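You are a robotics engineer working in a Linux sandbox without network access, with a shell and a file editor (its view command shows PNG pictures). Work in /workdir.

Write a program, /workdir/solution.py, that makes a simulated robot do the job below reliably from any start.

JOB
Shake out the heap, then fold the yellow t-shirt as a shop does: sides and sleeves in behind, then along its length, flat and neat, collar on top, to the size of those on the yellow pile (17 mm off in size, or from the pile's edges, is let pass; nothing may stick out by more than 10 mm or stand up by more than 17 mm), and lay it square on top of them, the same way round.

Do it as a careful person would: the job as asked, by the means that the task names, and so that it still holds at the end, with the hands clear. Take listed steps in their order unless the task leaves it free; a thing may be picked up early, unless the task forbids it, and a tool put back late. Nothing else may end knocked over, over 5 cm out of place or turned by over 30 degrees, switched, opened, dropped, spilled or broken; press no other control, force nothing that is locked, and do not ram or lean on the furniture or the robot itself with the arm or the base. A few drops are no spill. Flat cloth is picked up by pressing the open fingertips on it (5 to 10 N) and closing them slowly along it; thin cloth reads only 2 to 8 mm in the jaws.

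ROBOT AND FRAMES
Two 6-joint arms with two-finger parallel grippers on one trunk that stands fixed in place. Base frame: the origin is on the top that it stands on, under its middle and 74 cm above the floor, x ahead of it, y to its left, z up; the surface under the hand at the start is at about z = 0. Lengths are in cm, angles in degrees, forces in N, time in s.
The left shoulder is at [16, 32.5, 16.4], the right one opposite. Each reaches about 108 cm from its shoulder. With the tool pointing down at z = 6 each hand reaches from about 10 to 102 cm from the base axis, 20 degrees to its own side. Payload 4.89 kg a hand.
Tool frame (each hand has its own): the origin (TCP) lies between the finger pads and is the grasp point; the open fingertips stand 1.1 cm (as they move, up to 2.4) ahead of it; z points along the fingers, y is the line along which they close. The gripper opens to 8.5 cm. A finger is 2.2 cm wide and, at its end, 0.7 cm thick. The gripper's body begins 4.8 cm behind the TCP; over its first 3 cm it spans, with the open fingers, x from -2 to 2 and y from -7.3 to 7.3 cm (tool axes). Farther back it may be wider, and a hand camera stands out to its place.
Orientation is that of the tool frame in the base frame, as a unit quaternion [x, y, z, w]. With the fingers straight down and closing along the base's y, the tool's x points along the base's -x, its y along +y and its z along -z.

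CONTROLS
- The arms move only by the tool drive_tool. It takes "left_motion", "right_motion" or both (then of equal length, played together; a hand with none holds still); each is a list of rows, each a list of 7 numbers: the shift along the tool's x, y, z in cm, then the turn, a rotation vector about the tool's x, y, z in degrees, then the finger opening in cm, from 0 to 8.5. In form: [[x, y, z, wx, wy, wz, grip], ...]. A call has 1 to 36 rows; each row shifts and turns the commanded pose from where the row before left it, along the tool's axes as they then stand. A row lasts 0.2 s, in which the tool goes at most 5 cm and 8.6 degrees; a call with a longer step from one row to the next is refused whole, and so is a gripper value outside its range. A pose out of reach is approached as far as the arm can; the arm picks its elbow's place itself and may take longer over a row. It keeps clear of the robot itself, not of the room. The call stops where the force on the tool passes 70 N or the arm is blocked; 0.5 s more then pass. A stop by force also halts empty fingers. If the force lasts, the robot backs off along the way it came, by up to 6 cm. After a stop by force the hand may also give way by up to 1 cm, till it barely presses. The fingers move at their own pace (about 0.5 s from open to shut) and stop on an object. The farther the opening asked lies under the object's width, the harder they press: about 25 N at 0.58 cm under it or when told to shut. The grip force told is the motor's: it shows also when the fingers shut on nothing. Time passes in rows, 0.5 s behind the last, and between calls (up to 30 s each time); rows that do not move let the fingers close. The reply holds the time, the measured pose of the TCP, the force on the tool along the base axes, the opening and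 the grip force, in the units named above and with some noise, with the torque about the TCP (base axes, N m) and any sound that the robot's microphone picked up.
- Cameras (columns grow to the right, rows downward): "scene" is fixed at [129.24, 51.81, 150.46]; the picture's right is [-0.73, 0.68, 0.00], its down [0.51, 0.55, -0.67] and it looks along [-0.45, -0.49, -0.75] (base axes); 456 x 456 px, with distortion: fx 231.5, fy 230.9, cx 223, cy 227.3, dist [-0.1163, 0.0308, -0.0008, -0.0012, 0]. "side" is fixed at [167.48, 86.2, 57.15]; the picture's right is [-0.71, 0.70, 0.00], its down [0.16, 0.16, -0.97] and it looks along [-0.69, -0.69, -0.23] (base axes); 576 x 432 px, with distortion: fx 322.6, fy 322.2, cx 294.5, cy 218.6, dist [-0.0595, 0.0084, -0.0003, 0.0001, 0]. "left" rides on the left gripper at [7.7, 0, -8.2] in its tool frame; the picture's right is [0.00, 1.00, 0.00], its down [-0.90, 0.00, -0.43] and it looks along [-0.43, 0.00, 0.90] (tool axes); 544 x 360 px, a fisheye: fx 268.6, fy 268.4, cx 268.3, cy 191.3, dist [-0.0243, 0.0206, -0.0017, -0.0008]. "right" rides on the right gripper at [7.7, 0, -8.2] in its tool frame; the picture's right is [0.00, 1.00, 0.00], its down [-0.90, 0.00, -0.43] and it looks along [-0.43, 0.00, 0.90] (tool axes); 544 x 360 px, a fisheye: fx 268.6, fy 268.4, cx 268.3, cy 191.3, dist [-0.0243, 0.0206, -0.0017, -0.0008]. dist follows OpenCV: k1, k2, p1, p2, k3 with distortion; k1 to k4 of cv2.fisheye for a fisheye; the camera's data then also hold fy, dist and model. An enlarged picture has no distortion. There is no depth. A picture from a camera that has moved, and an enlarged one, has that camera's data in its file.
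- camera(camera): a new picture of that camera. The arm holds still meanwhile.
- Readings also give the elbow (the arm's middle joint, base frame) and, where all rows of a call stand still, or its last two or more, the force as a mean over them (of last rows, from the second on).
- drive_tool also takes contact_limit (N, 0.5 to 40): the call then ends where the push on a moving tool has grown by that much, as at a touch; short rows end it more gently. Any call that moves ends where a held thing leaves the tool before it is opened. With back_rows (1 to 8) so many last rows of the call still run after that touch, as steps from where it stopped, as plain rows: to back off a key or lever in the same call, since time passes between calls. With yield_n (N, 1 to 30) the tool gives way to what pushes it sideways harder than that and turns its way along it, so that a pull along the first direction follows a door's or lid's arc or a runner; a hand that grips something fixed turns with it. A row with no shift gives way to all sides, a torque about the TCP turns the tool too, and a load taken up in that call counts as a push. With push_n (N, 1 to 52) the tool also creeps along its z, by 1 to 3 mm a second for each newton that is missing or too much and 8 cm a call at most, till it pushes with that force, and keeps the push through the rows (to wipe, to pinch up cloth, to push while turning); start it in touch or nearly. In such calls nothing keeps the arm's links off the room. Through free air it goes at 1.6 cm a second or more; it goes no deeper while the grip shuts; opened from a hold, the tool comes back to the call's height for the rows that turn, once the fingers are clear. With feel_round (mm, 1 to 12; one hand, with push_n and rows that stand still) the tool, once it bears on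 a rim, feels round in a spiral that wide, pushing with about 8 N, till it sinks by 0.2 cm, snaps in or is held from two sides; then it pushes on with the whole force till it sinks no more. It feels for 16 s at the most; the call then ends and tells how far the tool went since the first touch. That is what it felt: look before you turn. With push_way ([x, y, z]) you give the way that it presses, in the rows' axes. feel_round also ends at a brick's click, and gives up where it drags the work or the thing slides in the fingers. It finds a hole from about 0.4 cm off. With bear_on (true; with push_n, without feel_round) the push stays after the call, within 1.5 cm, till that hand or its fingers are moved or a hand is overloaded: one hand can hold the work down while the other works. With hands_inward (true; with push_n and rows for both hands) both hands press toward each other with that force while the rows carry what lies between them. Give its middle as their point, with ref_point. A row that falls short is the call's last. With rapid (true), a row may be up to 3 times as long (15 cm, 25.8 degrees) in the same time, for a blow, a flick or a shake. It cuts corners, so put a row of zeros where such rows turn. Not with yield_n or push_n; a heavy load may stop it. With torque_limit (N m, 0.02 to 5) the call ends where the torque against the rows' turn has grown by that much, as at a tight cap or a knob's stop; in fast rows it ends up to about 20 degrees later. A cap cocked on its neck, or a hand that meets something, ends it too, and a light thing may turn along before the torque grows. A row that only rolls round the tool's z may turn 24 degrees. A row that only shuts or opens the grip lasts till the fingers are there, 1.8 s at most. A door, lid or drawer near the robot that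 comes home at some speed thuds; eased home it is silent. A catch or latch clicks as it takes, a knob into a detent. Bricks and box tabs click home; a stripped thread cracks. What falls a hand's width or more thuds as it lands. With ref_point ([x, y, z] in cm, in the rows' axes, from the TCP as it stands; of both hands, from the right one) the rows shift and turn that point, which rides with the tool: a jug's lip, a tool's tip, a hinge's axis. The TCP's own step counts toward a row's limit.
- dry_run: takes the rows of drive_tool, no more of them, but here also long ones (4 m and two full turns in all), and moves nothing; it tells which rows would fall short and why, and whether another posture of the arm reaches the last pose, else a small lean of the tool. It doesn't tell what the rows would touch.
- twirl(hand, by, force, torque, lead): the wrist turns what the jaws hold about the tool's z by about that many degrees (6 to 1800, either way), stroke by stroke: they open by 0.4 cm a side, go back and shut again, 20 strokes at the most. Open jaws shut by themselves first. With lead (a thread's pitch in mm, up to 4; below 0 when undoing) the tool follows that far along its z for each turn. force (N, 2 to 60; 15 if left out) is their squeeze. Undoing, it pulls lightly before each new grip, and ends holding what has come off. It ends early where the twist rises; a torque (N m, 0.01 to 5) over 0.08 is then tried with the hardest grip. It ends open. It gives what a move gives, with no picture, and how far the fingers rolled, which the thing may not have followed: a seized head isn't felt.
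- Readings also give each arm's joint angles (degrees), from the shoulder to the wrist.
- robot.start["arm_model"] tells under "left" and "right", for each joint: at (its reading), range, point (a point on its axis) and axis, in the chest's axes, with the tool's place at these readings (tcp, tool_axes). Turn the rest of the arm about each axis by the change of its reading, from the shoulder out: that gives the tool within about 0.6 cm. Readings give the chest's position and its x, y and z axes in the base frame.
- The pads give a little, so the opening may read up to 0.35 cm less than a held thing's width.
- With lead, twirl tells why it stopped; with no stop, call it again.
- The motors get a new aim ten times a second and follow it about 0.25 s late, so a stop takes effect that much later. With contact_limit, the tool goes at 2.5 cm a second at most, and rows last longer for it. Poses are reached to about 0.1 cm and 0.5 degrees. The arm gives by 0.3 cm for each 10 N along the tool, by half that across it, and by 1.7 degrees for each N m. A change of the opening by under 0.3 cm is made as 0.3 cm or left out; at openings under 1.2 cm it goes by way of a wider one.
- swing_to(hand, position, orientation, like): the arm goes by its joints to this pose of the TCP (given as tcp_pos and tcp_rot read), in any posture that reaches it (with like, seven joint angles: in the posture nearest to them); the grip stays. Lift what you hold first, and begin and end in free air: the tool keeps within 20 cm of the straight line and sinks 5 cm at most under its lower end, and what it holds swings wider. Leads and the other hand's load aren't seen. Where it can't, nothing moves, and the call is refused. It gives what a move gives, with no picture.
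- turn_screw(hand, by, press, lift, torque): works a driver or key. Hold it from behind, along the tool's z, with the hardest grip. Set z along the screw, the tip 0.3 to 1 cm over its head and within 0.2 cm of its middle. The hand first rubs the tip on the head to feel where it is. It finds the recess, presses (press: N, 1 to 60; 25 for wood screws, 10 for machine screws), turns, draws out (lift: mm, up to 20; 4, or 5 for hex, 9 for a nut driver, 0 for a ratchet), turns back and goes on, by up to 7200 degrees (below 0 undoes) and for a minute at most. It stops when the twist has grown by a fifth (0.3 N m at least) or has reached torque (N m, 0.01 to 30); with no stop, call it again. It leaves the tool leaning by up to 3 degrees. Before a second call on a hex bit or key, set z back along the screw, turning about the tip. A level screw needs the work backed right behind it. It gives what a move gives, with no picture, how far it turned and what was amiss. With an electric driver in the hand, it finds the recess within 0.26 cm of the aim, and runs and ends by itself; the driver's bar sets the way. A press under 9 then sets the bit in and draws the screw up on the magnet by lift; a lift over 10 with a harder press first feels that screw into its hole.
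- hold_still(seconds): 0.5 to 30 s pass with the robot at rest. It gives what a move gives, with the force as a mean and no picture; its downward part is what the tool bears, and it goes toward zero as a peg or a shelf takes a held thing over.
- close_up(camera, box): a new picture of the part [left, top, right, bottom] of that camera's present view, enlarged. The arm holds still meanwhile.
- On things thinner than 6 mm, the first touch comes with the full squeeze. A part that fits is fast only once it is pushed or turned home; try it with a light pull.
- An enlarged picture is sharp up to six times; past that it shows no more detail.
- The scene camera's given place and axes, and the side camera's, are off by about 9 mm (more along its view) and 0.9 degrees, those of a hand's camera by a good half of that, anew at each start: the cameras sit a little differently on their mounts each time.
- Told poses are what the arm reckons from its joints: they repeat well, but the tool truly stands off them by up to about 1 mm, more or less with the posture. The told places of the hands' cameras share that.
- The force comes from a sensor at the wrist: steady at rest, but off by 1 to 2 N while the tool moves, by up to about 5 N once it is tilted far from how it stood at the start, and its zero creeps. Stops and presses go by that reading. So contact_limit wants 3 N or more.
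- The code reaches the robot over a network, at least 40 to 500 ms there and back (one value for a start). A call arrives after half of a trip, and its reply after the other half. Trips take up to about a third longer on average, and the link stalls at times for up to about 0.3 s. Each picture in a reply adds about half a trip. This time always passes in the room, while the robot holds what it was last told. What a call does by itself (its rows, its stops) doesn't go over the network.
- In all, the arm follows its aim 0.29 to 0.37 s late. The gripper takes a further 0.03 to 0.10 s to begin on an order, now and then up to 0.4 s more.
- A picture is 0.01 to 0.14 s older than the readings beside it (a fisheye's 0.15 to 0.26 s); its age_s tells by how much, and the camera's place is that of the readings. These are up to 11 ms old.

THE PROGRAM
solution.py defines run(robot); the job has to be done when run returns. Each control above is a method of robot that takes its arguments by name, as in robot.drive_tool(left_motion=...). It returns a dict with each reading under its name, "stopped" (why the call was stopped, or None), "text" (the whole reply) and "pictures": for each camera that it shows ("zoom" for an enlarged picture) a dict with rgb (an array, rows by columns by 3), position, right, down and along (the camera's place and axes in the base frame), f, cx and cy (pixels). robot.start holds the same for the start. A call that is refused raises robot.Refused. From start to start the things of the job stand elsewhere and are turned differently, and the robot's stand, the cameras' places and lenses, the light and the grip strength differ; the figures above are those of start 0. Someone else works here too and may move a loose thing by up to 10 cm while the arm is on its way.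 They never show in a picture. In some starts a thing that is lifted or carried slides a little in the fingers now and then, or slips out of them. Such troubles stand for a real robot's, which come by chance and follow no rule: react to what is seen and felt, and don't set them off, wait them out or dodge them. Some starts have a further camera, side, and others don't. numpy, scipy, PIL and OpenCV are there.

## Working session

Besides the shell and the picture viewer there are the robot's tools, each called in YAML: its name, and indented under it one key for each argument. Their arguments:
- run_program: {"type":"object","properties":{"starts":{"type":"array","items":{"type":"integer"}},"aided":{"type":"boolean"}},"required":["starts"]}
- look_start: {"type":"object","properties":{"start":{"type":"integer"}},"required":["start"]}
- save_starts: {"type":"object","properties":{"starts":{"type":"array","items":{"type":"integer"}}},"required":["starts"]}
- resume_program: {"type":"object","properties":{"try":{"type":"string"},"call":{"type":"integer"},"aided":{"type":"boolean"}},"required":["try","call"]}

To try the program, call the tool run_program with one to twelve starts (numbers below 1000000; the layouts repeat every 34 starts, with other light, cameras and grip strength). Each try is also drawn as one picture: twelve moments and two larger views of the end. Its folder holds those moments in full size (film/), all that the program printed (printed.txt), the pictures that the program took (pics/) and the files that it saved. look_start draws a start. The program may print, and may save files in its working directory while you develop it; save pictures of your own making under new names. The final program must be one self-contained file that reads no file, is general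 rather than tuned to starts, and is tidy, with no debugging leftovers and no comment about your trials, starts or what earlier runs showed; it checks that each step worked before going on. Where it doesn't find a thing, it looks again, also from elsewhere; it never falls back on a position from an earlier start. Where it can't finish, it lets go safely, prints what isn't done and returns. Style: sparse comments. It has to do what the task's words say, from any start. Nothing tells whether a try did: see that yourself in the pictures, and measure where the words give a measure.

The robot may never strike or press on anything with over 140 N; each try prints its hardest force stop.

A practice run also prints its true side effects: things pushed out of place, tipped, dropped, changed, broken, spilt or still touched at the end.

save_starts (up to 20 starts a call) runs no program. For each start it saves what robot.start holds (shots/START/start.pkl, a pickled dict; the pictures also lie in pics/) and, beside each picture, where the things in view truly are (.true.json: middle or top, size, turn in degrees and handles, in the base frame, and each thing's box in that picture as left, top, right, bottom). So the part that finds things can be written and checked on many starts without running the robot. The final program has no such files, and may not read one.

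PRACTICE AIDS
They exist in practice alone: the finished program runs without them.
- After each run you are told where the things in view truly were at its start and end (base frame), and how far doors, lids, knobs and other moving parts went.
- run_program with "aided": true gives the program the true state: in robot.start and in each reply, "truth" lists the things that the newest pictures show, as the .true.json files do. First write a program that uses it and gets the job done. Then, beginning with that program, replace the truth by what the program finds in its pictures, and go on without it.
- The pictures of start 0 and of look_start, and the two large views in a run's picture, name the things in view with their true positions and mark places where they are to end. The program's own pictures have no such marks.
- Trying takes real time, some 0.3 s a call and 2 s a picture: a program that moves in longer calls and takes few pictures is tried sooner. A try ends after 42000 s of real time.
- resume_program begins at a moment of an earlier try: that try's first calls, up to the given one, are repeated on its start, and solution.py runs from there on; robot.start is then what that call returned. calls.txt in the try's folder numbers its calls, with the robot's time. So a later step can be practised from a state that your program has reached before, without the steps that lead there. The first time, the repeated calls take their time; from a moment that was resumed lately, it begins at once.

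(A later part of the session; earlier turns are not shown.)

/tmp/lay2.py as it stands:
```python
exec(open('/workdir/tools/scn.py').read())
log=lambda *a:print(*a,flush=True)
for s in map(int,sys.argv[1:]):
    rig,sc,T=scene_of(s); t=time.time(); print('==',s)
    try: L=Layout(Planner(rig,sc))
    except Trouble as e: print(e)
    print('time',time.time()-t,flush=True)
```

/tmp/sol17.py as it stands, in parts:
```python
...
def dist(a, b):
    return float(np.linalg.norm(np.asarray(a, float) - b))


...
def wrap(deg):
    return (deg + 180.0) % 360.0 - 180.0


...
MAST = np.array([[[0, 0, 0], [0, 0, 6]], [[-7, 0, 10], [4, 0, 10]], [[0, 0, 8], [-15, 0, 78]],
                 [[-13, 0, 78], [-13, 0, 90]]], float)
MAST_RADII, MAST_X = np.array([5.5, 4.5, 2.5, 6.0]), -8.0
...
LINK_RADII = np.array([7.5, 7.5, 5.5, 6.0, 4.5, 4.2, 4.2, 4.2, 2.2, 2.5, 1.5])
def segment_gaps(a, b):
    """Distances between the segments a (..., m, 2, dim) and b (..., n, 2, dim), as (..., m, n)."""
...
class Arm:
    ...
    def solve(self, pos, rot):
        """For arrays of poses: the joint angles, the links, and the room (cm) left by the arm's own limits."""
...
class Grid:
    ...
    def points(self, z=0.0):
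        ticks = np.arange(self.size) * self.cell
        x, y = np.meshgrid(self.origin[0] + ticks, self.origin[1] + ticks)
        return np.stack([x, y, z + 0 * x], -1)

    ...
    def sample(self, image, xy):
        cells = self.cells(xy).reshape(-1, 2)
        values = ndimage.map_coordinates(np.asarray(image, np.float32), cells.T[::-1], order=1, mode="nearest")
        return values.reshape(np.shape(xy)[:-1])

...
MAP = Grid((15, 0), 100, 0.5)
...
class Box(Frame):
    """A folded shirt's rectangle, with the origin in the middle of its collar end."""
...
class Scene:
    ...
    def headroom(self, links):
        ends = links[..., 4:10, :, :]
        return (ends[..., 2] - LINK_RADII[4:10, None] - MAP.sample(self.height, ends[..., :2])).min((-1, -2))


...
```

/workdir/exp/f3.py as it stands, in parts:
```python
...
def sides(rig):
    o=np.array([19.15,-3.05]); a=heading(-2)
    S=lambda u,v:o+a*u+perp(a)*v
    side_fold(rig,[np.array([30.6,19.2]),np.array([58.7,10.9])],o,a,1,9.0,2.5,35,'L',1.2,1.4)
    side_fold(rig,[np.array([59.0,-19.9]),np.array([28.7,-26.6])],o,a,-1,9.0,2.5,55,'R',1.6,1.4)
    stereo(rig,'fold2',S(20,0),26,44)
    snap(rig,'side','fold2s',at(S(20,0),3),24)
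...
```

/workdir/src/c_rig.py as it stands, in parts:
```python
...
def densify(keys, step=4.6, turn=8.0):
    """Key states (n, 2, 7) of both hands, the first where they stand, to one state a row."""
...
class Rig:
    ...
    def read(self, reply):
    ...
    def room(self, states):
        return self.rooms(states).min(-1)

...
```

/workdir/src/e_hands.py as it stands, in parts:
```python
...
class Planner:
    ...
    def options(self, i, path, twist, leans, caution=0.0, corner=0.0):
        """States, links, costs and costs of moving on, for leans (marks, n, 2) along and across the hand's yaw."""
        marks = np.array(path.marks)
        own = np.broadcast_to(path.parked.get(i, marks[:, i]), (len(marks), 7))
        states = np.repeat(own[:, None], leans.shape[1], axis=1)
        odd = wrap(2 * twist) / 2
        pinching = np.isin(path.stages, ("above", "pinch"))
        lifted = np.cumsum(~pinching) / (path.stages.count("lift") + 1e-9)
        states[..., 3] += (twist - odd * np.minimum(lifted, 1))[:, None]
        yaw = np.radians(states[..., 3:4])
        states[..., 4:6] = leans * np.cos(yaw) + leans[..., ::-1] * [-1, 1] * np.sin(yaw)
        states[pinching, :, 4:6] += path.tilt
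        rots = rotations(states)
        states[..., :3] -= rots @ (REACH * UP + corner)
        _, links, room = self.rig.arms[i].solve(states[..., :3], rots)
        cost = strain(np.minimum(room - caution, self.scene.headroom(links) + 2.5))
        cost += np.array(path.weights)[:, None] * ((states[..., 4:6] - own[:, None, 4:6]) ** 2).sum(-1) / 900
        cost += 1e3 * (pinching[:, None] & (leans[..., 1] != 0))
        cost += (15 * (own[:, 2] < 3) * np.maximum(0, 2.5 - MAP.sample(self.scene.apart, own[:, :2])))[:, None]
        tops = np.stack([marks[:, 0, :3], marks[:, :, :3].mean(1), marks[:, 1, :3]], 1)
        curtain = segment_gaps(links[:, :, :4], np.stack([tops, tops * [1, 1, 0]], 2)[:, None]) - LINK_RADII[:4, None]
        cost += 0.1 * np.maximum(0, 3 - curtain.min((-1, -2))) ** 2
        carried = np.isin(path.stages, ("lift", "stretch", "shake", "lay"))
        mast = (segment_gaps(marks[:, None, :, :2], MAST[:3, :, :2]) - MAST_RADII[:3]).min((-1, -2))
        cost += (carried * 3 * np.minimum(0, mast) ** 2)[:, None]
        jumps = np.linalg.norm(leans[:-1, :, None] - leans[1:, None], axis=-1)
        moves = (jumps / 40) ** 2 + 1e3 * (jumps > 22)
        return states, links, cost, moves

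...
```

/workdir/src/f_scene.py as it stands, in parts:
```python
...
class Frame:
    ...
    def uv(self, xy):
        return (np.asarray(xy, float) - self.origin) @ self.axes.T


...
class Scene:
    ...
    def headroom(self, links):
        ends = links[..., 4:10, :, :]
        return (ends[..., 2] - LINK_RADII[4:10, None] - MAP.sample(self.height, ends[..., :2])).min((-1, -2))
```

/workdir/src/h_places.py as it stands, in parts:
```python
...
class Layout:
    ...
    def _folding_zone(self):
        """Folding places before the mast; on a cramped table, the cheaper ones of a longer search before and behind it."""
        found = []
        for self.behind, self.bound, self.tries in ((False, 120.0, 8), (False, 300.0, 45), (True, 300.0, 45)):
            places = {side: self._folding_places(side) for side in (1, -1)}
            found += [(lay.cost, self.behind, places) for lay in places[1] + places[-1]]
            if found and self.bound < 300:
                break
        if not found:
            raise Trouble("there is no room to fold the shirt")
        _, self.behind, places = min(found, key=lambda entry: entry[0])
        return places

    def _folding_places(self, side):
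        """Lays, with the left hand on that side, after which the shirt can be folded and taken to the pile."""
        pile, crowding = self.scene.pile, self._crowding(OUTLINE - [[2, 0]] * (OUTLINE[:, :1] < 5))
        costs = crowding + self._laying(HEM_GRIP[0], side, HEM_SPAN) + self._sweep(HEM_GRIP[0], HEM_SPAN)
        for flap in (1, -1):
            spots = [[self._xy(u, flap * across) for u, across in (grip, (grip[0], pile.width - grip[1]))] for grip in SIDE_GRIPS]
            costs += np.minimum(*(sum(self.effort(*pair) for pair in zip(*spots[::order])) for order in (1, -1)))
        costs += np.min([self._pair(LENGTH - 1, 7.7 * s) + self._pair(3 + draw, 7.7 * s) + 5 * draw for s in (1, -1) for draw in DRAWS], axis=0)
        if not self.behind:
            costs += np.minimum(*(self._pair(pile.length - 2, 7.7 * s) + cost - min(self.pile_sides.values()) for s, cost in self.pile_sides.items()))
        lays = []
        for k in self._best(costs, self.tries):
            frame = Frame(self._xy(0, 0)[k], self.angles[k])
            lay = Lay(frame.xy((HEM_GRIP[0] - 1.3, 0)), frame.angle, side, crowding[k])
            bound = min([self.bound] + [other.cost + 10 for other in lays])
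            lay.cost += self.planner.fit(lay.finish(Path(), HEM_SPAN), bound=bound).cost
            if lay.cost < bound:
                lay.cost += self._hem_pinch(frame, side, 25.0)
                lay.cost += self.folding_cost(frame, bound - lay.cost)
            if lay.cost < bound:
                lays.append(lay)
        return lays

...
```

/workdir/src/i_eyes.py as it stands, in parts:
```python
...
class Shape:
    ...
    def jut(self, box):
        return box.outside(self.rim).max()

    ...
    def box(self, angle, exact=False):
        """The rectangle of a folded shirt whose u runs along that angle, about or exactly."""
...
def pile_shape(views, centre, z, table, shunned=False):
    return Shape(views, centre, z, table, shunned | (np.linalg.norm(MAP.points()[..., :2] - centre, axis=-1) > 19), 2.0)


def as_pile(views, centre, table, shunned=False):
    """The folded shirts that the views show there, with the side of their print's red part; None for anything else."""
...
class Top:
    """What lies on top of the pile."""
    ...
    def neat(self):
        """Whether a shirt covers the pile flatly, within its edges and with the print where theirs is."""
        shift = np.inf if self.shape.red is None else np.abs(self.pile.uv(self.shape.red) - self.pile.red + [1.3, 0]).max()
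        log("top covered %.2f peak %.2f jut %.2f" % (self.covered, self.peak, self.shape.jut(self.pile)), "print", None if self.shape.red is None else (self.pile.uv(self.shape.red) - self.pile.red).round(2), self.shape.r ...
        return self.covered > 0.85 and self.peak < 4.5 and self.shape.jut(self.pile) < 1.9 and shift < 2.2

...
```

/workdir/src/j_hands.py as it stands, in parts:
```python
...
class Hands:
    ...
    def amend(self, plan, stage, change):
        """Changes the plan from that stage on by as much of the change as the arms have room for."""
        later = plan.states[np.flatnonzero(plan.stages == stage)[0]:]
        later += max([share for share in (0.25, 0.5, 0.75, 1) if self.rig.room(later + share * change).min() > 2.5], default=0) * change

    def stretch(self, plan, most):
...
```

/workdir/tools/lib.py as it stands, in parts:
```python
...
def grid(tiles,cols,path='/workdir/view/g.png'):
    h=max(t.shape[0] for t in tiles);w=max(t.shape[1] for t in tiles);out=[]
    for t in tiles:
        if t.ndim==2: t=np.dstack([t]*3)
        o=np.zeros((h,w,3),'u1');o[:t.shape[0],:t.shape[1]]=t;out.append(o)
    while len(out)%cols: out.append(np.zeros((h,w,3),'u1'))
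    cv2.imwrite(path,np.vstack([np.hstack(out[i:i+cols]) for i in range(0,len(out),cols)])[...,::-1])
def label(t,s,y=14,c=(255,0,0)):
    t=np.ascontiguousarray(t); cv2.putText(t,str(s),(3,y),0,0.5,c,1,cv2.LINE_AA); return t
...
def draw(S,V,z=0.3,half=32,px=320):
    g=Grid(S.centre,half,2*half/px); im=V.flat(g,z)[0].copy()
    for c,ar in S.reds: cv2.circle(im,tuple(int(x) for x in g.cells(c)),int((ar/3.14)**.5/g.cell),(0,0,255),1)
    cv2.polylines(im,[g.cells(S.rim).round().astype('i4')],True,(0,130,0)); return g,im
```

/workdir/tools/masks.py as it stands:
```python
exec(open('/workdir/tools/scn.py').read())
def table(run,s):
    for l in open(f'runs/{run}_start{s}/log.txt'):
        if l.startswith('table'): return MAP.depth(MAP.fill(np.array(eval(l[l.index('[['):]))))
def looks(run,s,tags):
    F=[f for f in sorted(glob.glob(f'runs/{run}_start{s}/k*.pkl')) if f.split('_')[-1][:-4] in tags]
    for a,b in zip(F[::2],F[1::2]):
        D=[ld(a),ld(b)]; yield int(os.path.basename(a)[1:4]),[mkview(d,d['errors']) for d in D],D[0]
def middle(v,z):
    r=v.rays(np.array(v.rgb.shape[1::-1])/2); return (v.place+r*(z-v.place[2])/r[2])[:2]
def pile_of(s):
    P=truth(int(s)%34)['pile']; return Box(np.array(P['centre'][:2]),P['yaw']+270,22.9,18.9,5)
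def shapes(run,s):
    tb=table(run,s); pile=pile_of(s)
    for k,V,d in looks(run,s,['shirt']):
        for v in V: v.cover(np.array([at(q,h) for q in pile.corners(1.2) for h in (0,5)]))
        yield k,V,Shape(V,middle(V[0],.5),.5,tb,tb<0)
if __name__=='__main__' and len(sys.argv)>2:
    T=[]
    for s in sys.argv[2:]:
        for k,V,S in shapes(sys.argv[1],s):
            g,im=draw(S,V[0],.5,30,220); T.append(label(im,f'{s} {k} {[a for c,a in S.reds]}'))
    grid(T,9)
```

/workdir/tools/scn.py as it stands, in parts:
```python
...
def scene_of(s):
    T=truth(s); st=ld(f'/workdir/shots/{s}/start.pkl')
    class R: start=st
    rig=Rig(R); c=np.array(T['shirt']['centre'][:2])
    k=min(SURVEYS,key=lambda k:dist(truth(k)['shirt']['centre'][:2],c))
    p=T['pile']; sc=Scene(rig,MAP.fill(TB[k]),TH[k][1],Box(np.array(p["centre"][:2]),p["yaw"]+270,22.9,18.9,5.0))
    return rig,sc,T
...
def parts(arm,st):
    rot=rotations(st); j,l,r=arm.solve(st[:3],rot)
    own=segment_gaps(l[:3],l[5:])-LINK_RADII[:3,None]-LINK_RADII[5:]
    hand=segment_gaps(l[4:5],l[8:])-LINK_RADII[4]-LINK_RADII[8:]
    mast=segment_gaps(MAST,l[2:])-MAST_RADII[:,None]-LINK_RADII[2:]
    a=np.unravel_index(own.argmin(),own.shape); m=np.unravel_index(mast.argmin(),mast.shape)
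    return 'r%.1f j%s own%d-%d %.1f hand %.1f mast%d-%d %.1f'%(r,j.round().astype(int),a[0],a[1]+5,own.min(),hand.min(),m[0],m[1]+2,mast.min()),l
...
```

```bash
cd /workdir; grep -n -A14 "^hem fold\|^tow" runs/017_start15/log.txt | grep -v "^[0-9]*-    [0-9]" | cut -c1-260 | head -90
```

```text
134:hem fold 12.5 [[[-5.7, 15.6, 2.4, -117.0, -2.3, -4.5, 0.0], [-13.0, 1.2, 1.8, 243.0, -27.2, -53.5, 0.0]]] [[-38.6, 32.8, 4.5, -117.0, -11.1, 11.3, 0.0], [-45.7, 19.4, 4.5, 243.0, -29.2, -13.2, 0.0]]
135-press [3.3 0.2] t=447.7 real=6657 l:[-5.72, 15.58, 2.83] F[0.3, 0.1, 3.1] w2.73 r:[-13.09, 1.26, 2.34] F[-3.8, -1.5, -0.2] w2.91 stopped in row 2 (left hand): the force on the tool changed by as much as was asked; the commanded pose now lies on the row's l
136-press [6.2 1.6] t=448.9 real=6678 l:[-5.72, 15.57, 2.8] F[0.9, 1.1, 6.0] w2.73 r:[-13.08, 1.25, 2.27] F[-3.3, -1.8, 1.2] w2.91 
137-press [2.7 0.7] t=450.2 real=6700 l:[-5.73, 15.57, 2.83] F[0.4, 0.6, 2.5] w2.73 r:[-13.09, 1.25, 2.3] F[-3.7, -1.6, 0.3] w2.91 stopped in row 1 (right hand): the arm was blocked (forearm on something outside); the commanded pose is now the measured one
138-press [ 2.2 -0.3] t=451.6 real=6723 l:[-5.73, 15.57, 2.84] F[0.3, 0.5, 2.0] w2.73 r:[-13.11, 1.3, 2.37] F[-3.6, -1.0, -0.7] w2.91 stopped in row 1 (right hand): the arm was blocked (forearm on something outside); the commanded pose is now the measured one
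139-press [2.1 0.1] t=452.9 real=6746 l:[-5.73, 15.57, 2.85] F[0.3, 0.4, 1.9] w2.73 r:[-13.14, 1.3, 2.44] F[-4.0, -1.2, -0.3] w2.91 stopped in row 1 (right hand): the arm was blocked (forearm on something outside); the commanded pose is now the measured one
140-press [1.9 0.3] t=454.2 real=6774 l:[-5.73, 15.57, 2.86] F[0.6, 0.3, 1.7] w2.73 r:[-13.15, 1.31, 2.51] F[-3.6, -1.1, -0.1] w2.91 stopped in row 1 (right hand): the arm was blocked (forearm on something outside); the commanded pose is now the measured one
141-press [2.  0.1] t=455.5 real=6800 l:[-5.73, 15.57, 2.86] F[0.3, 1.2, 1.8] w2.73 r:[-13.16, 1.35, 2.57] F[-3.8, -1.3, -0.3] w2.91 stopped in row 1 (right hand): the arm was blocked (forearm on something outside); the commanded pose is now the measured one
142-press [2.1 0.1] t=456.8 real=6823 l:[-5.73, 15.57, 2.86] F[0.5, 0.4, 1.9] w2.73 r:[-13.17, 1.39, 2.6] F[-3.7, -0.9, -0.3] w2.91 stopped in row 1 (right hand): the arm was blocked (forearm on something outside); the commanded pose is now the measured one
143-pinched t=459.2 real=6876 l:[-5.75, 15.55, 2.88] F[-0.6, -0.4, 1.6] w0.33 r:[-13.18, 1.37, 2.64] F[-3.7, -0.7, -0.1] w0.12 
146-shape [-27.1  18.1] area 758 cut 0.0 red []
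147-box [-46.4  28.1] [332.8  43.1  18.    0.7 332.8]
148:hem fold 11.9 [[[-5.7, 15.3, 2.4, -117.2, 0.0, 0.0, 0.0], [-13.2, 0.8, 1.8, 242.8, -27.4, -53.4, 0.0]]] [[-38.6, 32.5, 4.5, -117.2, -11.1, 11.3, 0.0], [-45.7, 19.3, 4.5, 242.8, -26.9, -8.6, 0.0]]
149-press [3.2 3.1] t=489.4 real=7001 l:[-5.76, 15.34, 2.78] F[-0.3, 1.0, 3.2] w2.73 r:[-13.17, 0.83, 2.32] F[-4.0, -1.1, 2.6] w2.73 stopped in row 2 (left hand): the force on the tool changed by as much as was asked; the commanded pose now lies on the row's l
150-press [6.3 4.4] t=490.6 real=7021 l:[-5.76, 15.33, 2.73] F[0.2, 1.5, 6.3] w2.73 r:[-13.18, 0.83, 2.31] F[-3.6, -1.3, 3.9] w2.73 
151-pinched t=492.9 real=7056 l:[-5.77, 15.26, 2.77] F[-2.1, 0.8, 7.4] w0.48 r:[-13.19, 0.82, 2.32] F[-5.6, -2.3, 6.8] w0.0 
154-shape [-26.7  17.9] area 748 cut 0.0 red []
155-box [-46.   27.8] [332.8  42.7  18.    0.7 332.8]
156:hem fold 11.4 [[[-5.7, 15.2, 2.4, -117.2, 0.0, 0.0, 0.0], [-13.1, 0.7, 1.8, 242.8, -27.5, -53.3, 0.0]]] [[-37.9, 32.0, 4.5, -117.2, -11.0, 11.3, 0.0], [-45.2, 18.7, 4.4, 242.8, -33.7, -10.8, 0.0]]
157-press [1.9 0.4] t=525.2 real=7139 l:[-5.61, 15.1, 2.79] F[-0.5, -0.1, 1.9] w2.79 r:[-13.13, 0.68, 2.38] F[-3.8, -1.1, 0.3] w2.85 stopped in row 2 (left hand): the force on the tool changed by as much as was asked; the commanded pose now lies on the row's l
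158-press [5.5 6. ] t=526.4 real=7155 l:[-5.61, 15.09, 2.75] F[-0.2, 0.7, 5.5] w2.79 r:[-13.12, 0.67, 2.26] F[-3.5, -0.9, 5.9] w2.85 
159-pinched t=528.2 real=7185 l:[-5.67, 15.03, 2.78] F[-1.8, 0.0, 6.9] w0.48 r:[-13.19, 0.64, 2.31] F[-4.8, -0.7, 6.1] w0.21 
160-moved t=532.6 real=7283 l:[-37.85, 32.07, 4.43] F[-0.3, 0.4, -1.1] w0.45 r:[-45.2, 18.85, 4.21] F[-3.1, 0.1, 2.0] w0.21 
161-released t=535.2 real=7336 l:[-41.99, 33.86, 9.66] F[0.0, 0.6, -0.8] w1.65 r:[-49.11, 20.52, 9.53] F[-3.3, 0.0, 1.2] w1.59 
165-shape [-35.3  22.5] area 413 cut 0.0 red []
166-box [-46.   27.9] [332.8  23.2  18.6   0.7 331.6]
169-as_pile 4.528036704286933 0.12797323428094387 0.9228116597145989 (22.232839584350586, 18.457138061523438) [([25.9, -17.0], np.float64(28.6))] 0.0
170-pile [ 28.05 -13.42] [218.74  22.64  18.91   5.13   3.42]
171:tow 12.0 [ 5.4 19.3] 361.5 [[[-26.9, 18.0, 2.8, 242.8, 11.7, 5.2, 0.0], [42.0, -42.1, 30.4, 0.0, 2.1, -3.7, 8.5]]] [[26.0, 19.6, 4.1, 271.5, 19.9, 5.5, 0.0], [41.9, -42.0, 30.4, 0.0, 0.0, 0.0, 8.5]]
172-press [0.  0.2] t=588.9 real=7567 l:[-26.9, 18.1, 2.78] F[0.1, 0.1, 0.3] w4.95 r:[41.95, -42.14, 30.36] F[0.2, -0.5, 0.1] w5.04 
173-press [5.9 0.1] t=590.1 real=7598 l:[-26.94, 18.08, 2.66] F[2.0, 2.8, 6.2] w5.01 r:[41.95, -42.14, 30.36] F[0.0, -0.2, 0.0] w5.04 
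174-pinched t=592.5 real=7646 l:[-28.77, 18.99, 2.87] F[0.1, -0.7, 3.1] w0.45 r:[42.01, -40.04, 30.48] F[-0.3, 0.6, 0.5] w0.0 
177-shape [-35.9  22.6] area 395 cut 0.0 red []
178-box [-46.3  27.7] [332.8  22.6  18.4   0.8 329.2]
179:tow 12.1 [ 5.2 19.4] 361.5 [[[-27.7, 18.1, 2.8, 242.8, 11.7, 5.2, 0.0], [42.0, -42.1, 30.4, 0.0, 2.1, -3.7, 8.5]]] [[25.2, 19.7, 4.1, 271.5, 19.9, 5.5, 0.0], [41.9, -42.0, 30.4, 0.0, 0.0, 0.0, 8.5]]
180-press [-0.9 -0.1] t=635.2 real=8199 l:[-27.69, 18.12, 2.8] F[0.7, 0.9, 0.1] w5.04 r:[41.97, -42.11, 30.35] F[0.1, -0.1, -0.5] w5.01 
181-press [3. 0.] t=636.4 real=8220 l:[-27.71, 18.12, 2.65] F[0.5, 1.2, 4.0] w5.04 r:[41.98, -42.11, 30.34] F[-0.1, -0.1, -0.4] w5.01 
182-press [ 3.9 -0.3] t=637.6 real=8242 l:[-27.7, 18.1, 2.63] F[1.2, 1.2, 4.9] w5.07 r:[41.98, -42.11, 30.34] F[0.3, -0.3, -0.7] w5.01 
183-press [7.1 0.1] t=638.8 real=8261 l:[-27.65, 18.07, 2.58] F[2.3, 0.5, 8.1] w5.13 r:[41.98, -42.11, 30.34] F[0.0, 0.0, -0.3] w5.01 
184-pinched t=641.5 real=8318 l:[-29.58, 19.06, 2.79] F[0.1, -0.5, 6.7] w0.45 r:[42.03, -40.03, 30.5] F[-0.1, 0.1, 0.4] w0.0 
187-shape [-36.5  23.2] area 394 cut 0.0 red []
188-box [-47.   28.3] [332.8  22.9  18.2   0.8 329.4]
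189:tow 10.4 [10.5 18. ] 359.0 [[[-28.1, 18.6, 2.8, 242.8, 11.7, 5.2, 0.0], [42.0, -42.1, 30.4, 0.0, 2.1, -3.7, 8.5]]] [[30.8, 17.6, 4.1, 269.0, 20.2, 9.6, 0.0], [41.9, -42.0, 30.4, 0.0, 0.0, 0.0, 8.5]]
190-press [0.2 0.2] t=680.0 real=8767 l:[-28.11, 18.56, 2.79] F[-0.5, 0.4, 0.2] w5.07 r:[41.98, -42.18, 30.34] F[0.2, 0.3, 0.4] w5.01 
191-press [ 5.7 -0.1] t=681.2 real=8796 l:[-28.1, 18.56, 2.64] F[0.4, 1.2, 5.7] w5.07 r:[41.98, -42.19, 30.34] F[0.0, 0.2, 0.1] w5.01 
192-pinched t=683.6 real=8875 l:[-29.94, 19.48, 2.83] F[0.7, -0.9, 4.4] w0.63 r:[41.96, -40.08, 30.42] F[-0.2, -0.1, 0.1] w0.0 
193-moved t=691.8 real=9058 l:[30.71, 17.48, 4.18] F[-0.2, 0.7, 0.3] w0.57 r:[41.98, -41.99, 30.38] F[-0.3, 0.5, 0.2] w8.52 
194-released t=695.2 real=9089 l:[33.61, 17.64, 10.32] F[0.2, 0.6, -0.1] w6.45 r:[41.88, -41.97, 30.47] F[-0.4, 0.2, 0.6] w8.52 
197-shape [22.1 17.2] area 405 cut 0.0 red []
198-box [10.1 17.7] [357.5  23.3  18.4   0.7 357.5]
199-stack [10.1 17.7] [357.5  23.3  18.4] 3.1 [[[32.0, 24.3, 2.8, -92.5, 8.4, 9.6, 0.0], [31.4, 9.3, 2.8, 87.5, 7.8, -5.3, 0.0]]] [[16.8, -13.0, 9.4, -51.3, -10.2, 4.7, 0.0], [25.9, -24.0, 9.3, 128.7, -3.1, 3.9, 0.0]]
200-press [0.9 0.2] t=713.2 real=9160 l:[31.96, 24.28, 2.87] F[-0.4, 0.3, 0.9] w5.04 r:[31.4, 9.3, 2.74] F[0.1, 0.4, 0.7] w5.01 
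201-press [3.5 2.3] t=714.4 real=9202 l:[31.96, 24.3, 2.68] F[-0.8, 0.1, 3.5] w5.04 r:[31.42, 9.31, 2.57] F[-0.4, -0.2, 2.8] w5.01 
202-press [6.  4.6] t=715.6 real=9230 l:[32.07, 24.28, 2.63] F[-0.9, 0.4, 6.0] w5.07 r:[31.43, 9.31, 2.55] F[-0.7, -0.3, 5.1] w5.01 
203-pinched t=718.0 real=9305 l:[30.08, 24.39, 3.08] F[2.4, -1.6, 12.0] w0.69 r:[29.42, 9.5, 2.93] F[2.7, 1.3, 8.6] w0.72 
```

```bash
cd /workdir; cat > /tmp/b15.py <<'E'
exec(open('/workdir/tools/scn.py').read())
rig,sc,T=scene_of(15)
for st in ([-13.09, 1.25, 2.3, 243.0, -27.2, -53.5, 0.0],[-13.19, 0.82, 2.3, 242.8, -27.4, -53.4, 0.0]):
    a,l=parts(rig.arms[1],np.array(st)); print(a); print(np.c_[l.reshape(-1,6),LINK_RADII].round(1)); print('head',sc.headroom(l), MAP.sample(sc.height,l[...,:2]).round(1).tolist())
print([(MAP.points()[m][:, :2].mean(0).round().tolist(), m.sum() / 4) for m in sc.others])
rig,sc,T=scene_of(19)
a,l=parts(rig.arms[1],np.array([3.5, 13.0, 10.8, 29.7, -5.6, 5.6, 0.0])); print(a); print(np.c_[l.reshape(-1,6),LINK_RADII].round(1))
print((segment_gaps(MAST,l[2:])-MAST_RADII[:,None]-LINK_RADII[2:]).round(1))
E
python /tmp/b15.py; grep "^yellow" runs/017_start15/log.txt; grep -l "was blocked" runs/*/log.txt; grep -h -o "was blocked ([a-z ]*)" runs/*/log.txt runs/*/calls.txt | sort | uniq -c; grep -n "plan " runs/017_start19/log.txt | head -3; sed -n 1,3p runs/017_start19/calls.txt | cut -c1-300
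```

```text
r3.5 j[ 119   45  138  227  136 -144] own2-7 15.7 hand 5.9 mast1-8 1.0
[[  6.  -42.    0.4   6.  -42.   17.4   7.5]
 [  6.  -42.   16.4  -7.2 -49.2  16.4   7.5]
 [ -6.1 -48.6  16.4 -20.4 -22.2  46.5   5.5]
 [-21.5 -22.8  46.5  -9.2 -16.1  46.5   6. ]
 [ -8.9 -16.   46.5  -8.  -17.6   7.4   4.5]
 [ -6.9 -17.    7.4 -19.2 -23.7   7.4   4.2]
 [-18.7 -24.6   6.3 -22.6 -17.4  14.4   4.2]
 [-23.2 -18.6  15.1 -17.   -6.5   7.3   4.2]
 [-16.7  -1.4  13.5 -13.1  -3.2  13.5   2.2]
 [-19.5  -1.3   5.3 -11.4  -5.4   5.3   2.5]
 [-14.7  -1.8   4.3 -12.7   2.    1.8   1.5]]
head 2.134875686540867 [[0.0, 0.0], [0.0, 0.0], [0.0, 0.0], [0.0, 0.0], [0.0, 0.0], [0.0, 0.0], [0.0, 0.0], [0.0, 0.0], [0.0, 0.0], [0.0, 0.0], [0.0, 0.0]]
r3.8 j[ 119   45  138  227  136 -143] own2-7 15.6 hand 5.7 mast1-8 1.3
[[  6.  -42.    0.4   6.  -42.   17.4   7.5]
 [  6.  -42.   16.4  -7.1 -49.3  16.4   7.5]
 [ -6.1 -48.7  16.4 -20.6 -22.5  46.6   5.5]
 [-21.6 -23.1  46.6  -9.4 -16.3  46.6   6. ]
 [ -9.1 -16.2  46.6  -8.2 -18.    7.5   4.5]
 [ -7.  -17.3   7.5 -19.3 -24.1   7.5   4.2]
 [-18.7 -25.1   6.4 -22.8 -17.8  14.4   4.2]
 [-23.4 -19.   15.1 -17.1  -6.9   7.3   4.2]
 [-16.8  -1.8  13.5 -13.2  -3.6  13.5   2.2]
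 [-19.6  -1.7   5.3 -11.6  -5.9   5.3   2.5]
 [-14.8  -2.3   4.3 -12.8   1.6   1.8   1.5]]
head 2.2150705972804943 [[0.0, 0.0], [0.0, 0.0], [0.0, 0.0], [0.0, 0.0], [0.0, 0.0], [0.0, 0.0], [0.0, 0.0], [0.0, 0.0], [0.0, 0.0], [0.0, 0.0], [0.0, 0.0]]
[([-21.0, 66.0], np.float64(233.0))]
r1.9 j[ 81  18 105 118  96  52] own2-6 26.7 hand 13.5 mast2-6 -0.1
[[  6.  -42.    0.4   6.  -42.   17.4   7.5]
 [  6.  -42.   16.4  -8.8 -39.8  16.4   7.5]
 [ -7.6 -39.9  16.4  -5.7 -27.   56.9   5.5]
 [ -6.9 -26.8  56.9   7.  -28.9  56.9   6. ]
 [  7.3 -29.   56.9  12.2   3.6  35.6   4.5]
 [ 13.5   3.4  35.6  -0.4   5.5  35.6   4.2]
 [ -0.6   4.   35.7   1.1  15.4  34.8   4.2]
 [  1.   15.5  36.3   2.5  14.   20.7   4.2]
 [ -3.1   8.3  19.7  -5.   11.8  19.2   2.2]
 [  5.1   9.7  17.3   0.7  17.5  16.1   2.5]
 [  3.1  13.4  14.8   3.6  12.9   9.8   1.5]]
[[30.9 46.3 22.2 20.4 20.3 10.7  8.6  7.8  6.9]
 [30.  43.5 18.1 17.3 17.3  8.9  6.1  5.2  6.9]
 [19.4 18.5 10.7  1.  -0.1  8.2  3.6  6.9  9.5]
 [23.6 22.7 29.5 34.4 34.1 36.5 51.5 55.5 59.1]]
yellow [([27.6, -13.6], np.float64(419.0)), ([3.8, 15.8], np.float64(298.75))] others [([-21.0, 66.0], np.float64(205.5))]
runs/013_start19/log.txt
runs/016_start9/log.txt
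runs/017_start15/log.txt
      2 was blocked (arm near the other arm)
      6 was blocked (forearm on something outside)
25:plan tips 6.9 (180, 0) lay [19. 34.] 120 -1 pinch [[[39.3, -1.9, 2.4, 120.9, -5.1, 8.6, 0.0], [50.3, -20.3, 2.4, 120.9, 5.1, -8.6, 0.0]]]
49:plan tips 5.3 (0, 0) lay [ 46. -12.] -60 1 pinch [[[29.4, 18.8, 2.4, -62.5, -2.3, 4.4, 0.0], [49.8, -20.4, 2.4, 117.5, 4.6, -8.9, 0.0]]]
66:plan hem 7.9 (0, 0) lay [57. -7.] -30 1 pinch [[[19.3, 2.7, 2.4, 34.6, 4.1, 2.8, 0.0], [42.5, 18.7, 2.4, 214.6, 0.0, 0.0, 0.0]]]
1 2.2 s drive_tool
2 3.3 s hold_still
3 3.5 s camera
```

```bash
cd /workdir; ls runs/017_start15 | head -30; ls runs/017_start15/film; ls shots/15/pics; cat shots/15/pics/*scene.true.json | head -c 1800
```

```text
calls.txt
film
film.png
k001_survey.pkl
k002_survey.pkl
k003_survey.pkl
k004_survey.pkl
k005_survey.pkl
k006_survey.pkl
k007_survey.pkl
k008_survey.pkl
k009_pile.pkl
k010_pile.pkl
k011_shirt.pkl
k012_shirt.pkl
k013_shirt.pkl
k014_shirt.pkl
k015_shirt.pkl
k016_shirt.pkl
k017_shirt.pkl
k018_shirt.pkl
k019_shirt.pkl
k020_shirt.pkl
k021_shirt.pkl
k022_shirt.pkl
k023_shirt.pkl
k024_shirt.pkl
k025_shirt.pkl
k026_shirt.pkl
k027_shirt.pkl
00_0s.png
01_22s.png
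02_71s.png
03_113s.png
04_155s.png
05_202s.png
06_247s.png
07_314s.png
08_396s.png
09_491s.png
10_583s.png
11_745s.png
000_left.json
000_left.png
000_left.true.json
000_right.json
000_right.png
000_right.true.json
000_scene.json
000_scene.png
000_scene.true.json
000_side.json
000_side.png
000_side.true.json
{"time_s": 0.0, "things": [{"name": "yellow t-shirt", "centre": [4.3, 15.8, 3.2], "corners": [[15.1, 19.3, 0.4], [-7.3, 20.7, 0.8], [-5.8, 11.9, 0.2], [16.3, 13.7, 0.4]], "top_z": 11.1, "own_corners": [[9.6, 21.7, 0.1], [5.1, 15.9, 0.1], [-6.1, 19.2, 0.1], [13.6, 14.2, 0.1]], "lies_open": 0.21, "neck": [-3.2, 11.4, 0.5], "box": [333, 236, 356, 254]}, {"name": "folded yellow t-shirt", "centre": [28.2, -13.3, 3.9], "size": [18.9, 22.9, 2.1], "yaw": -52.0, "tilt": 0, "foot_top_z": [2.9, 5.0], "box": [344, 260, 386, 277]}, {"name": "folded yellow t-shirt", "centre": [29.0, -14.2, 1.8], "size": [18.9, 22.9, 2.1], "yaw": -54.0, "tilt": 0, "foot_top_z": [0.6, 3.0], "box": [344, 264, 385, 280]}]}
```

```bash
cd /workdir; python - <<'E'
def sub(f,a,b):
    s=open(f).read(); assert s.count(a)==1,(f,a,s.count(a)); open(f,'w').write(s.replace(a,b))
e='src/e_hands.py'
sub(e,"_, links, room = self.rig.arms[i].solve(states[..., :3], rots)","joints, links, room = self.rig.arms[i].solve(states[..., :3], rots)")
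sub(e,"        moves = (jumps / 40) ** 2 + 1e3 * (jumps > 22)\n","        wrapped = np.abs(joints[:-1, :, None, 5] - joints[1:, None, :, 5]) > 180\n        moves = (jumps / 40) ** 2 + 1e3 * ((jumps > 22) | wrapped)\n")
f='src/f_scene.py'
sub(f,'''        ends = links[..., 4:10, :, :]
        return (ends[..., 2] - LINK_RADII[4:10, None] - MAP''','''        ends, bulk = links[..., 4:10, :, :], LINK_RADII[4:10] + [4, 1, 1, 0, 0, 0]
        return (ends[..., 2] - bulk[:, None] - MAP''')
j='src/j_hands.py'
sub(j,'''        later += max([share for share in (0.25, 0.5, 0.75, 1) if self.rig.room(later + share * change).min() > 2.5], default=0) * change
''','''        shares = [share for share in (0.25, 0.5, 0.75, 1) if self.rig.room(densify(later + share * change, 2.0)).min() > 2.6]
        later += max(shares, default=0) * change
''')
h='src/h_places.py'
sub(h,"((False, 120.0, 8),","((False, 120.0, 12),")
sub(h,"[other.cost + 10 for other in lays]","[other.cost + (20 if self.tries < 20 else 10) for other in lays]")
E
cat > /tmp/jut.py <<'E'
import sys; ARGS=sys.argv[1:]; sys.argv=sys.argv[:1]
exec(open('/workdir/tools/masks.py').read())
log=lambda *a:None
for run in ARGS:
  for dd in sorted(glob.glob(f'/workdir/runs/{run}_start*')):
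    s=dd.split('start')[1]; tb=table(run,s); P=pile_of(s); pile=None
    for k,V,d in looks(run,s,['pile']):
        if dist(middle(V[0],5),P.centre)<12:
            c=pile.centre if pile else P.centre; pile=as_pile(V,c,tb) or pile
    for k,V,d in list(looks(run,s,['final']))[-1:]:
        top=Top(V,pile,tb)
        if top.covered<.5: continue
        S=top.shape; B=S.box(pile.angle); Bx=S.box(pile.angle,True); u,v=pile.uv(S.rim).T
        print(run,s,'jut %.2f own %.2f exact %.2f'%(S.jut(pile),S.jut(B),S.jut(Bx)),'size',np.round([B.length,B.width,wrap(B.angle-pile.angle)],1),'centre',(pile.uv(B.centre)-[pile.length/2,0]).round(1),'extent u',np.round([u.min(),u.max()-pile.length],1),'v',np.round([v.min()+pile.width/2,v.max()-pile.width/2],1),'peak %.1f'%top.peak,flush=True)
E
export OMP_NUM_THREADS=1; (python /tmp/jut.py 017 016 > /tmp/jut.txt 2>&1 &) ; time python /tmp/lay2.py 8 7 4 15 32 11 2>&1 | grep -v "^  lines" | cut -c1-420; cat /tmp/jut.txt
```

```text
Still running in the background as job /tmp/bash_jobs.1000/1c52266c269a (pid 13419).
```

```bash
cat /tmp/bash_jobs.1000/1c52266c269a/stdout /tmp/bash_jobs.1000/1c52266c269a/stderr
```

```text
== 8
layout False 120.0 {1: (np.float64(10.033473917921814), 6.0, 0.0), -1: (np.float64(1.0033125261095048), 6.0, 0.0)} 
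  folding {1: [([23.0, -22.0], -120, 1, 34.0), ([15.0, -29.0], -120, 1, 65.4)], -1: [([15.0, -24.0], -120, -1, 55.5), ([23.0, -22.0], -120, -1, 64.3), ([25.0, -22.0], -90, -1, 66.3)]} 
  opening [([11.0, 3.0], 165, -1, 15.7), ([11.0, -2.0], 150, -1, 17.3), ([11.0, -8.0], -165, -1, 20.8), ([33.0, 16.0], 75, 1, 21.2), ([33.0, 16.0], 75, -1, 21.8), ([41.0, 19.0], 75, 1, 29.4), ([14.0, 1.0], 135, 1, 33.6), ([36.0, 7.0], 60, 1, 40.5), ([17.0, 2.0], 120, -1, 62.9), ([34.0, 7.0], 60, -1, 78.2)] 
time 52.51424860954285
== 7
layout False 120.0 {1: (np.float64(10.548802272273516), 6.0, 0.0), -1: (np.float64(1.837728686175068), 6.0, 0.0)} 
  folding {1: [([20.0, 17.0], 120, 1, 26.9), ([15.0, 22.0], 120, 1, 27.5), ([15.0, -27.0], -120, 1, 41.2), ([20.0, -21.0], -105, 1, 73.3)], -1: [([27.0, -19.0], -90, -1, 39.9), ([21.0, 16.0], 135, -1, 47.4), ([18.0, -22.0], -120, -1, 51.7), ([18.0, 19.0], 120, -1, 53.6), ([13.0, -27.0], -120, -1, 55.3)]} 
  opening [([41.0, 14.0], 60, 1, 8.1), ([11.0, 3.0], 165, -1, 9.9), ([13.0, 1.0], 150, -1, 11.0), ([35.0, 22.0], 90, 1, 11.2), ([35.0, 20.0], 90, -1, 12.1), ([13.0, -6.0], -150, -1, 13.9), ([19.0, 6.0], 165, -1, 14.2), ([12.0, -2.0], 135, -1, 15.3), ([11.0, -8.0], -165, -1, 16.4), ([8.0, 1.0], -150, -1, 16.4)] 
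time 64.43045687675476
== 4
layout False 120.0 {1: (np.float64(14.297227779370587), 6.0, 0.0), -1: (np.float64(7.790478640823325), 6.0, 0.0)} 
  folding {1: [([59.0, 17.0], 30, 1, 29.2), ([15.0, -27.0], -120, 1, 42.0), ([28.0, 19.0], 90, 1, 70.8), ([20.0, -21.0], -105, 1, 72.0), ([49.0, 7.0], 30, 1, 81.6)], -1: [([25.0, -19.0], -120, -1, 35.1), ([27.0, -19.0], -90, -1, 38.7), ([18.0, -19.0], -120, -1, 50.7)]} 
  opening [([11.0, 3.0], 165, -1, 6.3), ([36.0, 19.0], 75, 1, 6.8), ([13.0, 1.0], 150, -1, 7.5), ([11.0, -6.0], -165, -1, 8.3), ([32.0, 22.0], 90, -1, 11.4), ([12.0, -2.0], 135, -1, 11.8), ([18.0, 3.0], 180, -1, 11.8), ([61.0, -3.0], -45, 1, 12.5), ([66.0, 2.0], -45, 1, 14.1), ([34.0, 21.0], 105, -1, 14.6)] 
time 63.53619575500488
== 15
layout True 300.0 {1: (np.float64(2.0527679837154267), 6.0, 0.0), -1: (np.float64(1.7757953085794658), 6.0, 0.0)} 
  folding {1: [([-14.0, 6.0], -45, 1, 56.4), ([-13.0, 10.0], -30, 1, 57.6), ([-16.0, 8.0], -30, 1, 58.6), ([-16.0, 13.0], -30, 1, 58.9), ([-18.0, 10.0], -30, 1, 60.9)], -1: []} 
  opening [([-48.0, 39.0], 120, -1, 31.5), ([-51.0, 37.0], 120, -1, 31.9), ([-46.0, 42.0], 120, -1, 33.2), ([-21.0, 6.0], -30, 1, 40.7), ([-53.0, 36.0], 135, -1, 44.3), ([-21.0, 17.0], -15, 1, 45.3), ([-51.0, 38.0], 135, -1, 46.2), ([-26.0, 27.0], 60, -1, 47.1), ([-19.0, 14.0], -15, 1, 50.3), ([-43.0, 44.0], 120, -1, 51.6)] 
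time 202.0952491760254
== 32
layout False 300.0 {1: (np.float64(7.574983109263663), 6.0, 0.0), -1: (np.float64(27.687553951778817), 6.0, 0.0)} 
  folding {1: [([30.0, -1.0], -75, 1, 151.2), ([27.0, -4.0], -75, 1, 219.4)], -1: [([30.0, -1.0], -75, -1, 141.0), ([27.0, -4.0], -75, -1, 205.2)]} 
  opening [([19.0, 31.0], 105, 1, 46.0), ([14.0, -2.0], -120, -1, 54.7), ([22.0, 29.0], 105, 1, 56.0), ([22.0, 34.0], 105, 1, 68.8), ([17.0, 29.0], 105, 1, 81.2), ([14.0, -2.0], -120, 1, 114.0), ([-1.0, 41.0], 135, -1, 114.5), ([12.0, -3.0], -135, -1, 118.5), ([22.0, 24.0], 90, 1, 134.4), ([12.0, -3.0], -135, 1, 138.2)] 
time 155.2164454460144
== 11
layout False 120.0 {1: (np.float64(17.56805734778814), 6.0, 0.0), -1: (inf, 3.0, 0.0)} 
  folding {1: [([57.0, -2.0], 0, 1, 8.8), ([54.0, -15.0], -15, 1, 11.0), ([32.0, -22.0], -90, 1, 19.2), ([45.0, 7.0], 60, 1, 22.1), ([42.0, -26.0], -75, 1, 22.8)], -1: [([35.0, 11.0], 75, -1, 21.3), ([28.0, 11.0], 105, -1, 25.4), ([38.0, -27.0], -90, -1, 28.6), ([27.0, 9.0], 75, -1, 31.9), ([35.0, -19.0], -90, -1, 32.8), ([23.0, -16.0], -105, -1, 40.5), ([25.0, -24.0], -105, -1, 59.2)]} 
  opening [([35.0, -24.0], -90, 1, 5.2), ([36.0, 14.0], 75, 1, 5.4), ([36.0, 11.0], 75, -1, 7.4), ([38.0, 12.0], 90, -1, 8.7), ([34.0, -24.0], -105, -1, 10.7), ([36.0, -24.0], -75, -1, 12.0), ([37.0, -32.0], -90, 1, 12.0), ([30.0, -20.0], -90, 1, 12.0), ([37.0, -31.0], -105, -1, 13.5), ([38.0, 4.0], 60, 1, 13.9)] 
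time 75.06590414047241
017 11 jut 1.59 own 0.73 exact 1.22 size [22.6 18.6  5.1] centre [ 0.5 -0.6] extent u [-0.   0.6] v [-1.6 -0.2] peak 3.3
017 14 jut 1.28 own 0.69 exact 0.86 size [22.5 18.6  3.4] centre [ 0.9 -0.6] extent u [0.3 1. ] v [-1.3 -0.4] peak 3.5
017 15 jut 1.26 own 0.56 exact 0.87 size [23.5 18.5  2.4] centre [ 0.9 -0.5] extent u [-0.3  1.3] v [-0.7 -0.5] peak 2.6
017 19 jut 0.58 own 0.37 exact 0.39 size [22.5 18.2  0.2] centre [-0.4 -0.3] extent u [-0.6 -0.4] v [-0.2 -0.2] peak 3.5
017 20 jut 1.01 own 0.45 exact 0.58 size [23.2 18.7  1.6] centre [ 0.4 -0.6] extent u [-0.2  0.6] v [-1.  -0.6] peak 3.4
017 25 jut 1.45 own 0.41 exact 0.90 size [24.  18.3  3.3] centre [ 0.7 -0.3] extent u [-0.4  1.4] v [-0.8 -0.3] peak 3.6
017 28 jut 2.11 own 0.96 exact 0.73 size [22.5 20.6 -1. ] centre [-0.  -0.3] extent u [-0.5  0.4] v [-2.1  0.8] peak 3.8
017 4 jut 3.47 own 0.69 exact 1.67 size [23.9 20.3 -5.8] centre [-0.   1.1] extent u [-0.8  0. ] v [0.3 3.5] peak 4.0
017 8 jut 0.81 own 0.60 exact 0.66 size [23.1 18.4 -1.1] centre [ 0.5 -0.4] extent u [-0.2  0.7] v [-0.8 -0. ] peak 3.3
016 0 jut 0.90 own 0.69 exact 0.68 size [22.  19.8 -0.2] centre [ 0.3 -0.1] extent u [-0.  -0.1] v [-0.8  0.9] peak 2.8
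016 1 jut 0.61 own 0.40 exact 0.66 size [22.8 18.5  2.3] centre [ 0.3 -0. ] extent u [-0.2  0.2] v [-0.6  0.2] peak 3.1
016 11 jut 1.75 own 0.31 exact 0.35 size [23.2 18.6  1.4] centre [ 1.2 -0.2] extent u [0.8 1.7] v [-0.5 -0. ] peak 3.2
016 19 jut 0.43 own 3.50 exact 6.68 size [23.6 15.6  8.6] centre [0.2 1.5] extent u [0.  0.4] v [ 0.6 -0.8] peak 3.4
016 2 jut 1.13 own 0.40 exact 0.50 size [23.4 18.4  1.5] centre [-0.  -0.5] extent u [-0.7  0.5] v [-1.1 -0.2] peak 3.2
016 25 jut 1.93 own 0.86 exact 0.97 size [22.4 19.1  1.8] centre [ 0.6 -1. ] extent u [-0.   0.3] v [-1.9 -0.2] peak 3.5
016 26 jut 0.81 own 0.57 exact 0.78 size [23.4 18.5 -1.3] centre [-0.   0.4] extent u [-0.7  0.5] v [0.2 0.8] peak 3.0
016 5 jut 1.32 own 0.64 exact 0.88 size [22.7 18.9  2.2] centre [ 0.1 -0.6] extent u [-0.2 -0.1] v [-1.3 -0.2] peak 3.7
016 9 jut 0.94 own 3.23 exact 6.45 size [24.2 17.4  9.6] centre [0.6 1.1] extent u [-0.   0.9] v [-0.2  0.1] peak 2.4

real	10m13.646s
user	10m1.634s
sys	0m5.208s
```

```bash
cd /workdir; cat > /tmp/jut2.py <<'E'
import sys; ARGS=sys.argv[1:]; sys.argv=sys.argv[:1]
exec(open('/workdir/tools/masks.py').read())
log=lambda *a:None
TT=[]
for run in ARGS:
  for dd in sorted(glob.glob(f'/workdir/runs/{run}_start*')):
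    s=dd.split('start')[1]; tb=table(run,s); t=open(dd+'/log.txt').read()
    if 'top covered' not in t: continue
    p=list(map(float,re.findall(r'\npile \[ *([-\d.]+) +([-\d.]+) *\] \[ *([-\d.]+) +([-\d.]+) +([-\d.]+) +([-\d.]+)',t)[-1])); pile=Box(np.array(p[:2]),*p[2:])
    n=int(re.findall(r'\n +(\d+) final',t[:t.rindex('top covered')])[-2]) if re.findall(r'\n +(\d+) final',t) else None
    L=list(looks(run,s,['final'])); k,V,d=[l for l in L if l[0]==n][0] if n else L[-1]
    S=pile_shape(V,pile.centre,pile.top+.6,tb); m,sides,a=cv2.minAreaRect(pile.uv(S.rim).astype('f4'))
    if abs(wrap(2*a))>90: sides=sides[::-1]
    u,v=pile.uv(S.rim).T
    print(run,s,'jut %.2f'%S.jut(pile),'minrect',np.round(sides,1),'turn %.1f'%(wrap(4*a)/4),'fill %.2f'%(S.area/np.prod(sides)),'pile',p[3:],flush=True)
    g,im=draw(S,V[0],pile.top+.6,17,270); TT.append(label(im,f'{run} {s}'))
grid(TT,7)
E
export OMP_NUM_THREADS=1; python /tmp/jut2.py 017 016
```

```text
017 11 jut 1.57 minrect [23.  19.9] turn 4.0 fill 0.89 pile [22.73, 18.83, 5.13]
017 14 jut 1.27 minrect [22.9 19.7] turn 5.4 fill 0.89 pile [22.61, 18.78, 5.24]
017 15 jut 1.24 minrect [24.1 18.9] turn 4.1 fill 0.91 pile [22.64, 18.91, 5.13]
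017 19 jut 0.62 minrect [22.7 18.9] turn 0.5 fill 0.91 pile [22.56, 18.86, 4.99]
017 20 jut 0.88 minrect [23.6 19.1] turn -0.3 fill 0.91 pile [22.72, 18.82, 4.99]
017 25 jut 1.41 minrect [24.4 19.1] turn 2.7 fill 0.90 pile [22.54, 18.73, 5.13]
017 28 jut 2.21 minrect [23.2 22. ] turn 2.7 fill 0.88 pile [22.86, 18.72, 4.69]
017 4 jut 3.48 minrect [23.7 22.1] turn 0.3 fill 0.85 pile [23.01, 18.88, 4.59]
017 8 jut 0.80 minrect [23.2 19.4] turn 1.8 fill 0.89 pile [22.66, 18.46, 5.06]
016 0 jut 0.94 minrect [22.6 20.7] turn 1.3 fill 0.88 pile [22.74, 18.78, 5.11]
016 1 jut 0.62 minrect [23.  19.3] turn 1.2 fill 0.89 pile [22.61, 18.41, 5.18]
016 11 jut 1.76 minrect [23.6 19. ] turn 0.6 fill 0.91 pile [22.68, 18.57, 4.96]
016 19 jut 0.36 minrect [23.  17.4] turn -0.1 fill 0.61 pile [22.55, 18.77, 5.01]
016 2 jut 1.14 minrect [23.6 19.1] turn 1.9 fill 0.90 pile [22.55, 18.1, 5.05]
016 25 jut 1.96 minrect [23.  20.5] turn -1.4 fill 0.86 pile [22.68, 18.79, 4.84]
016 26 jut 0.79 minrect [23.6 19.5] turn -1.9 fill 0.90 pile [22.76, 18.98, 4.94]
016 5 jut 1.32 minrect [22.9 20. ] turn -1.4 fill 0.87 pile [22.83, 18.95, 4.89]
016 9 jut 0.88 minrect [23.4 18.8] turn -1.2 fill 0.66 pile [22.73, 18.46, 5.09]
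```

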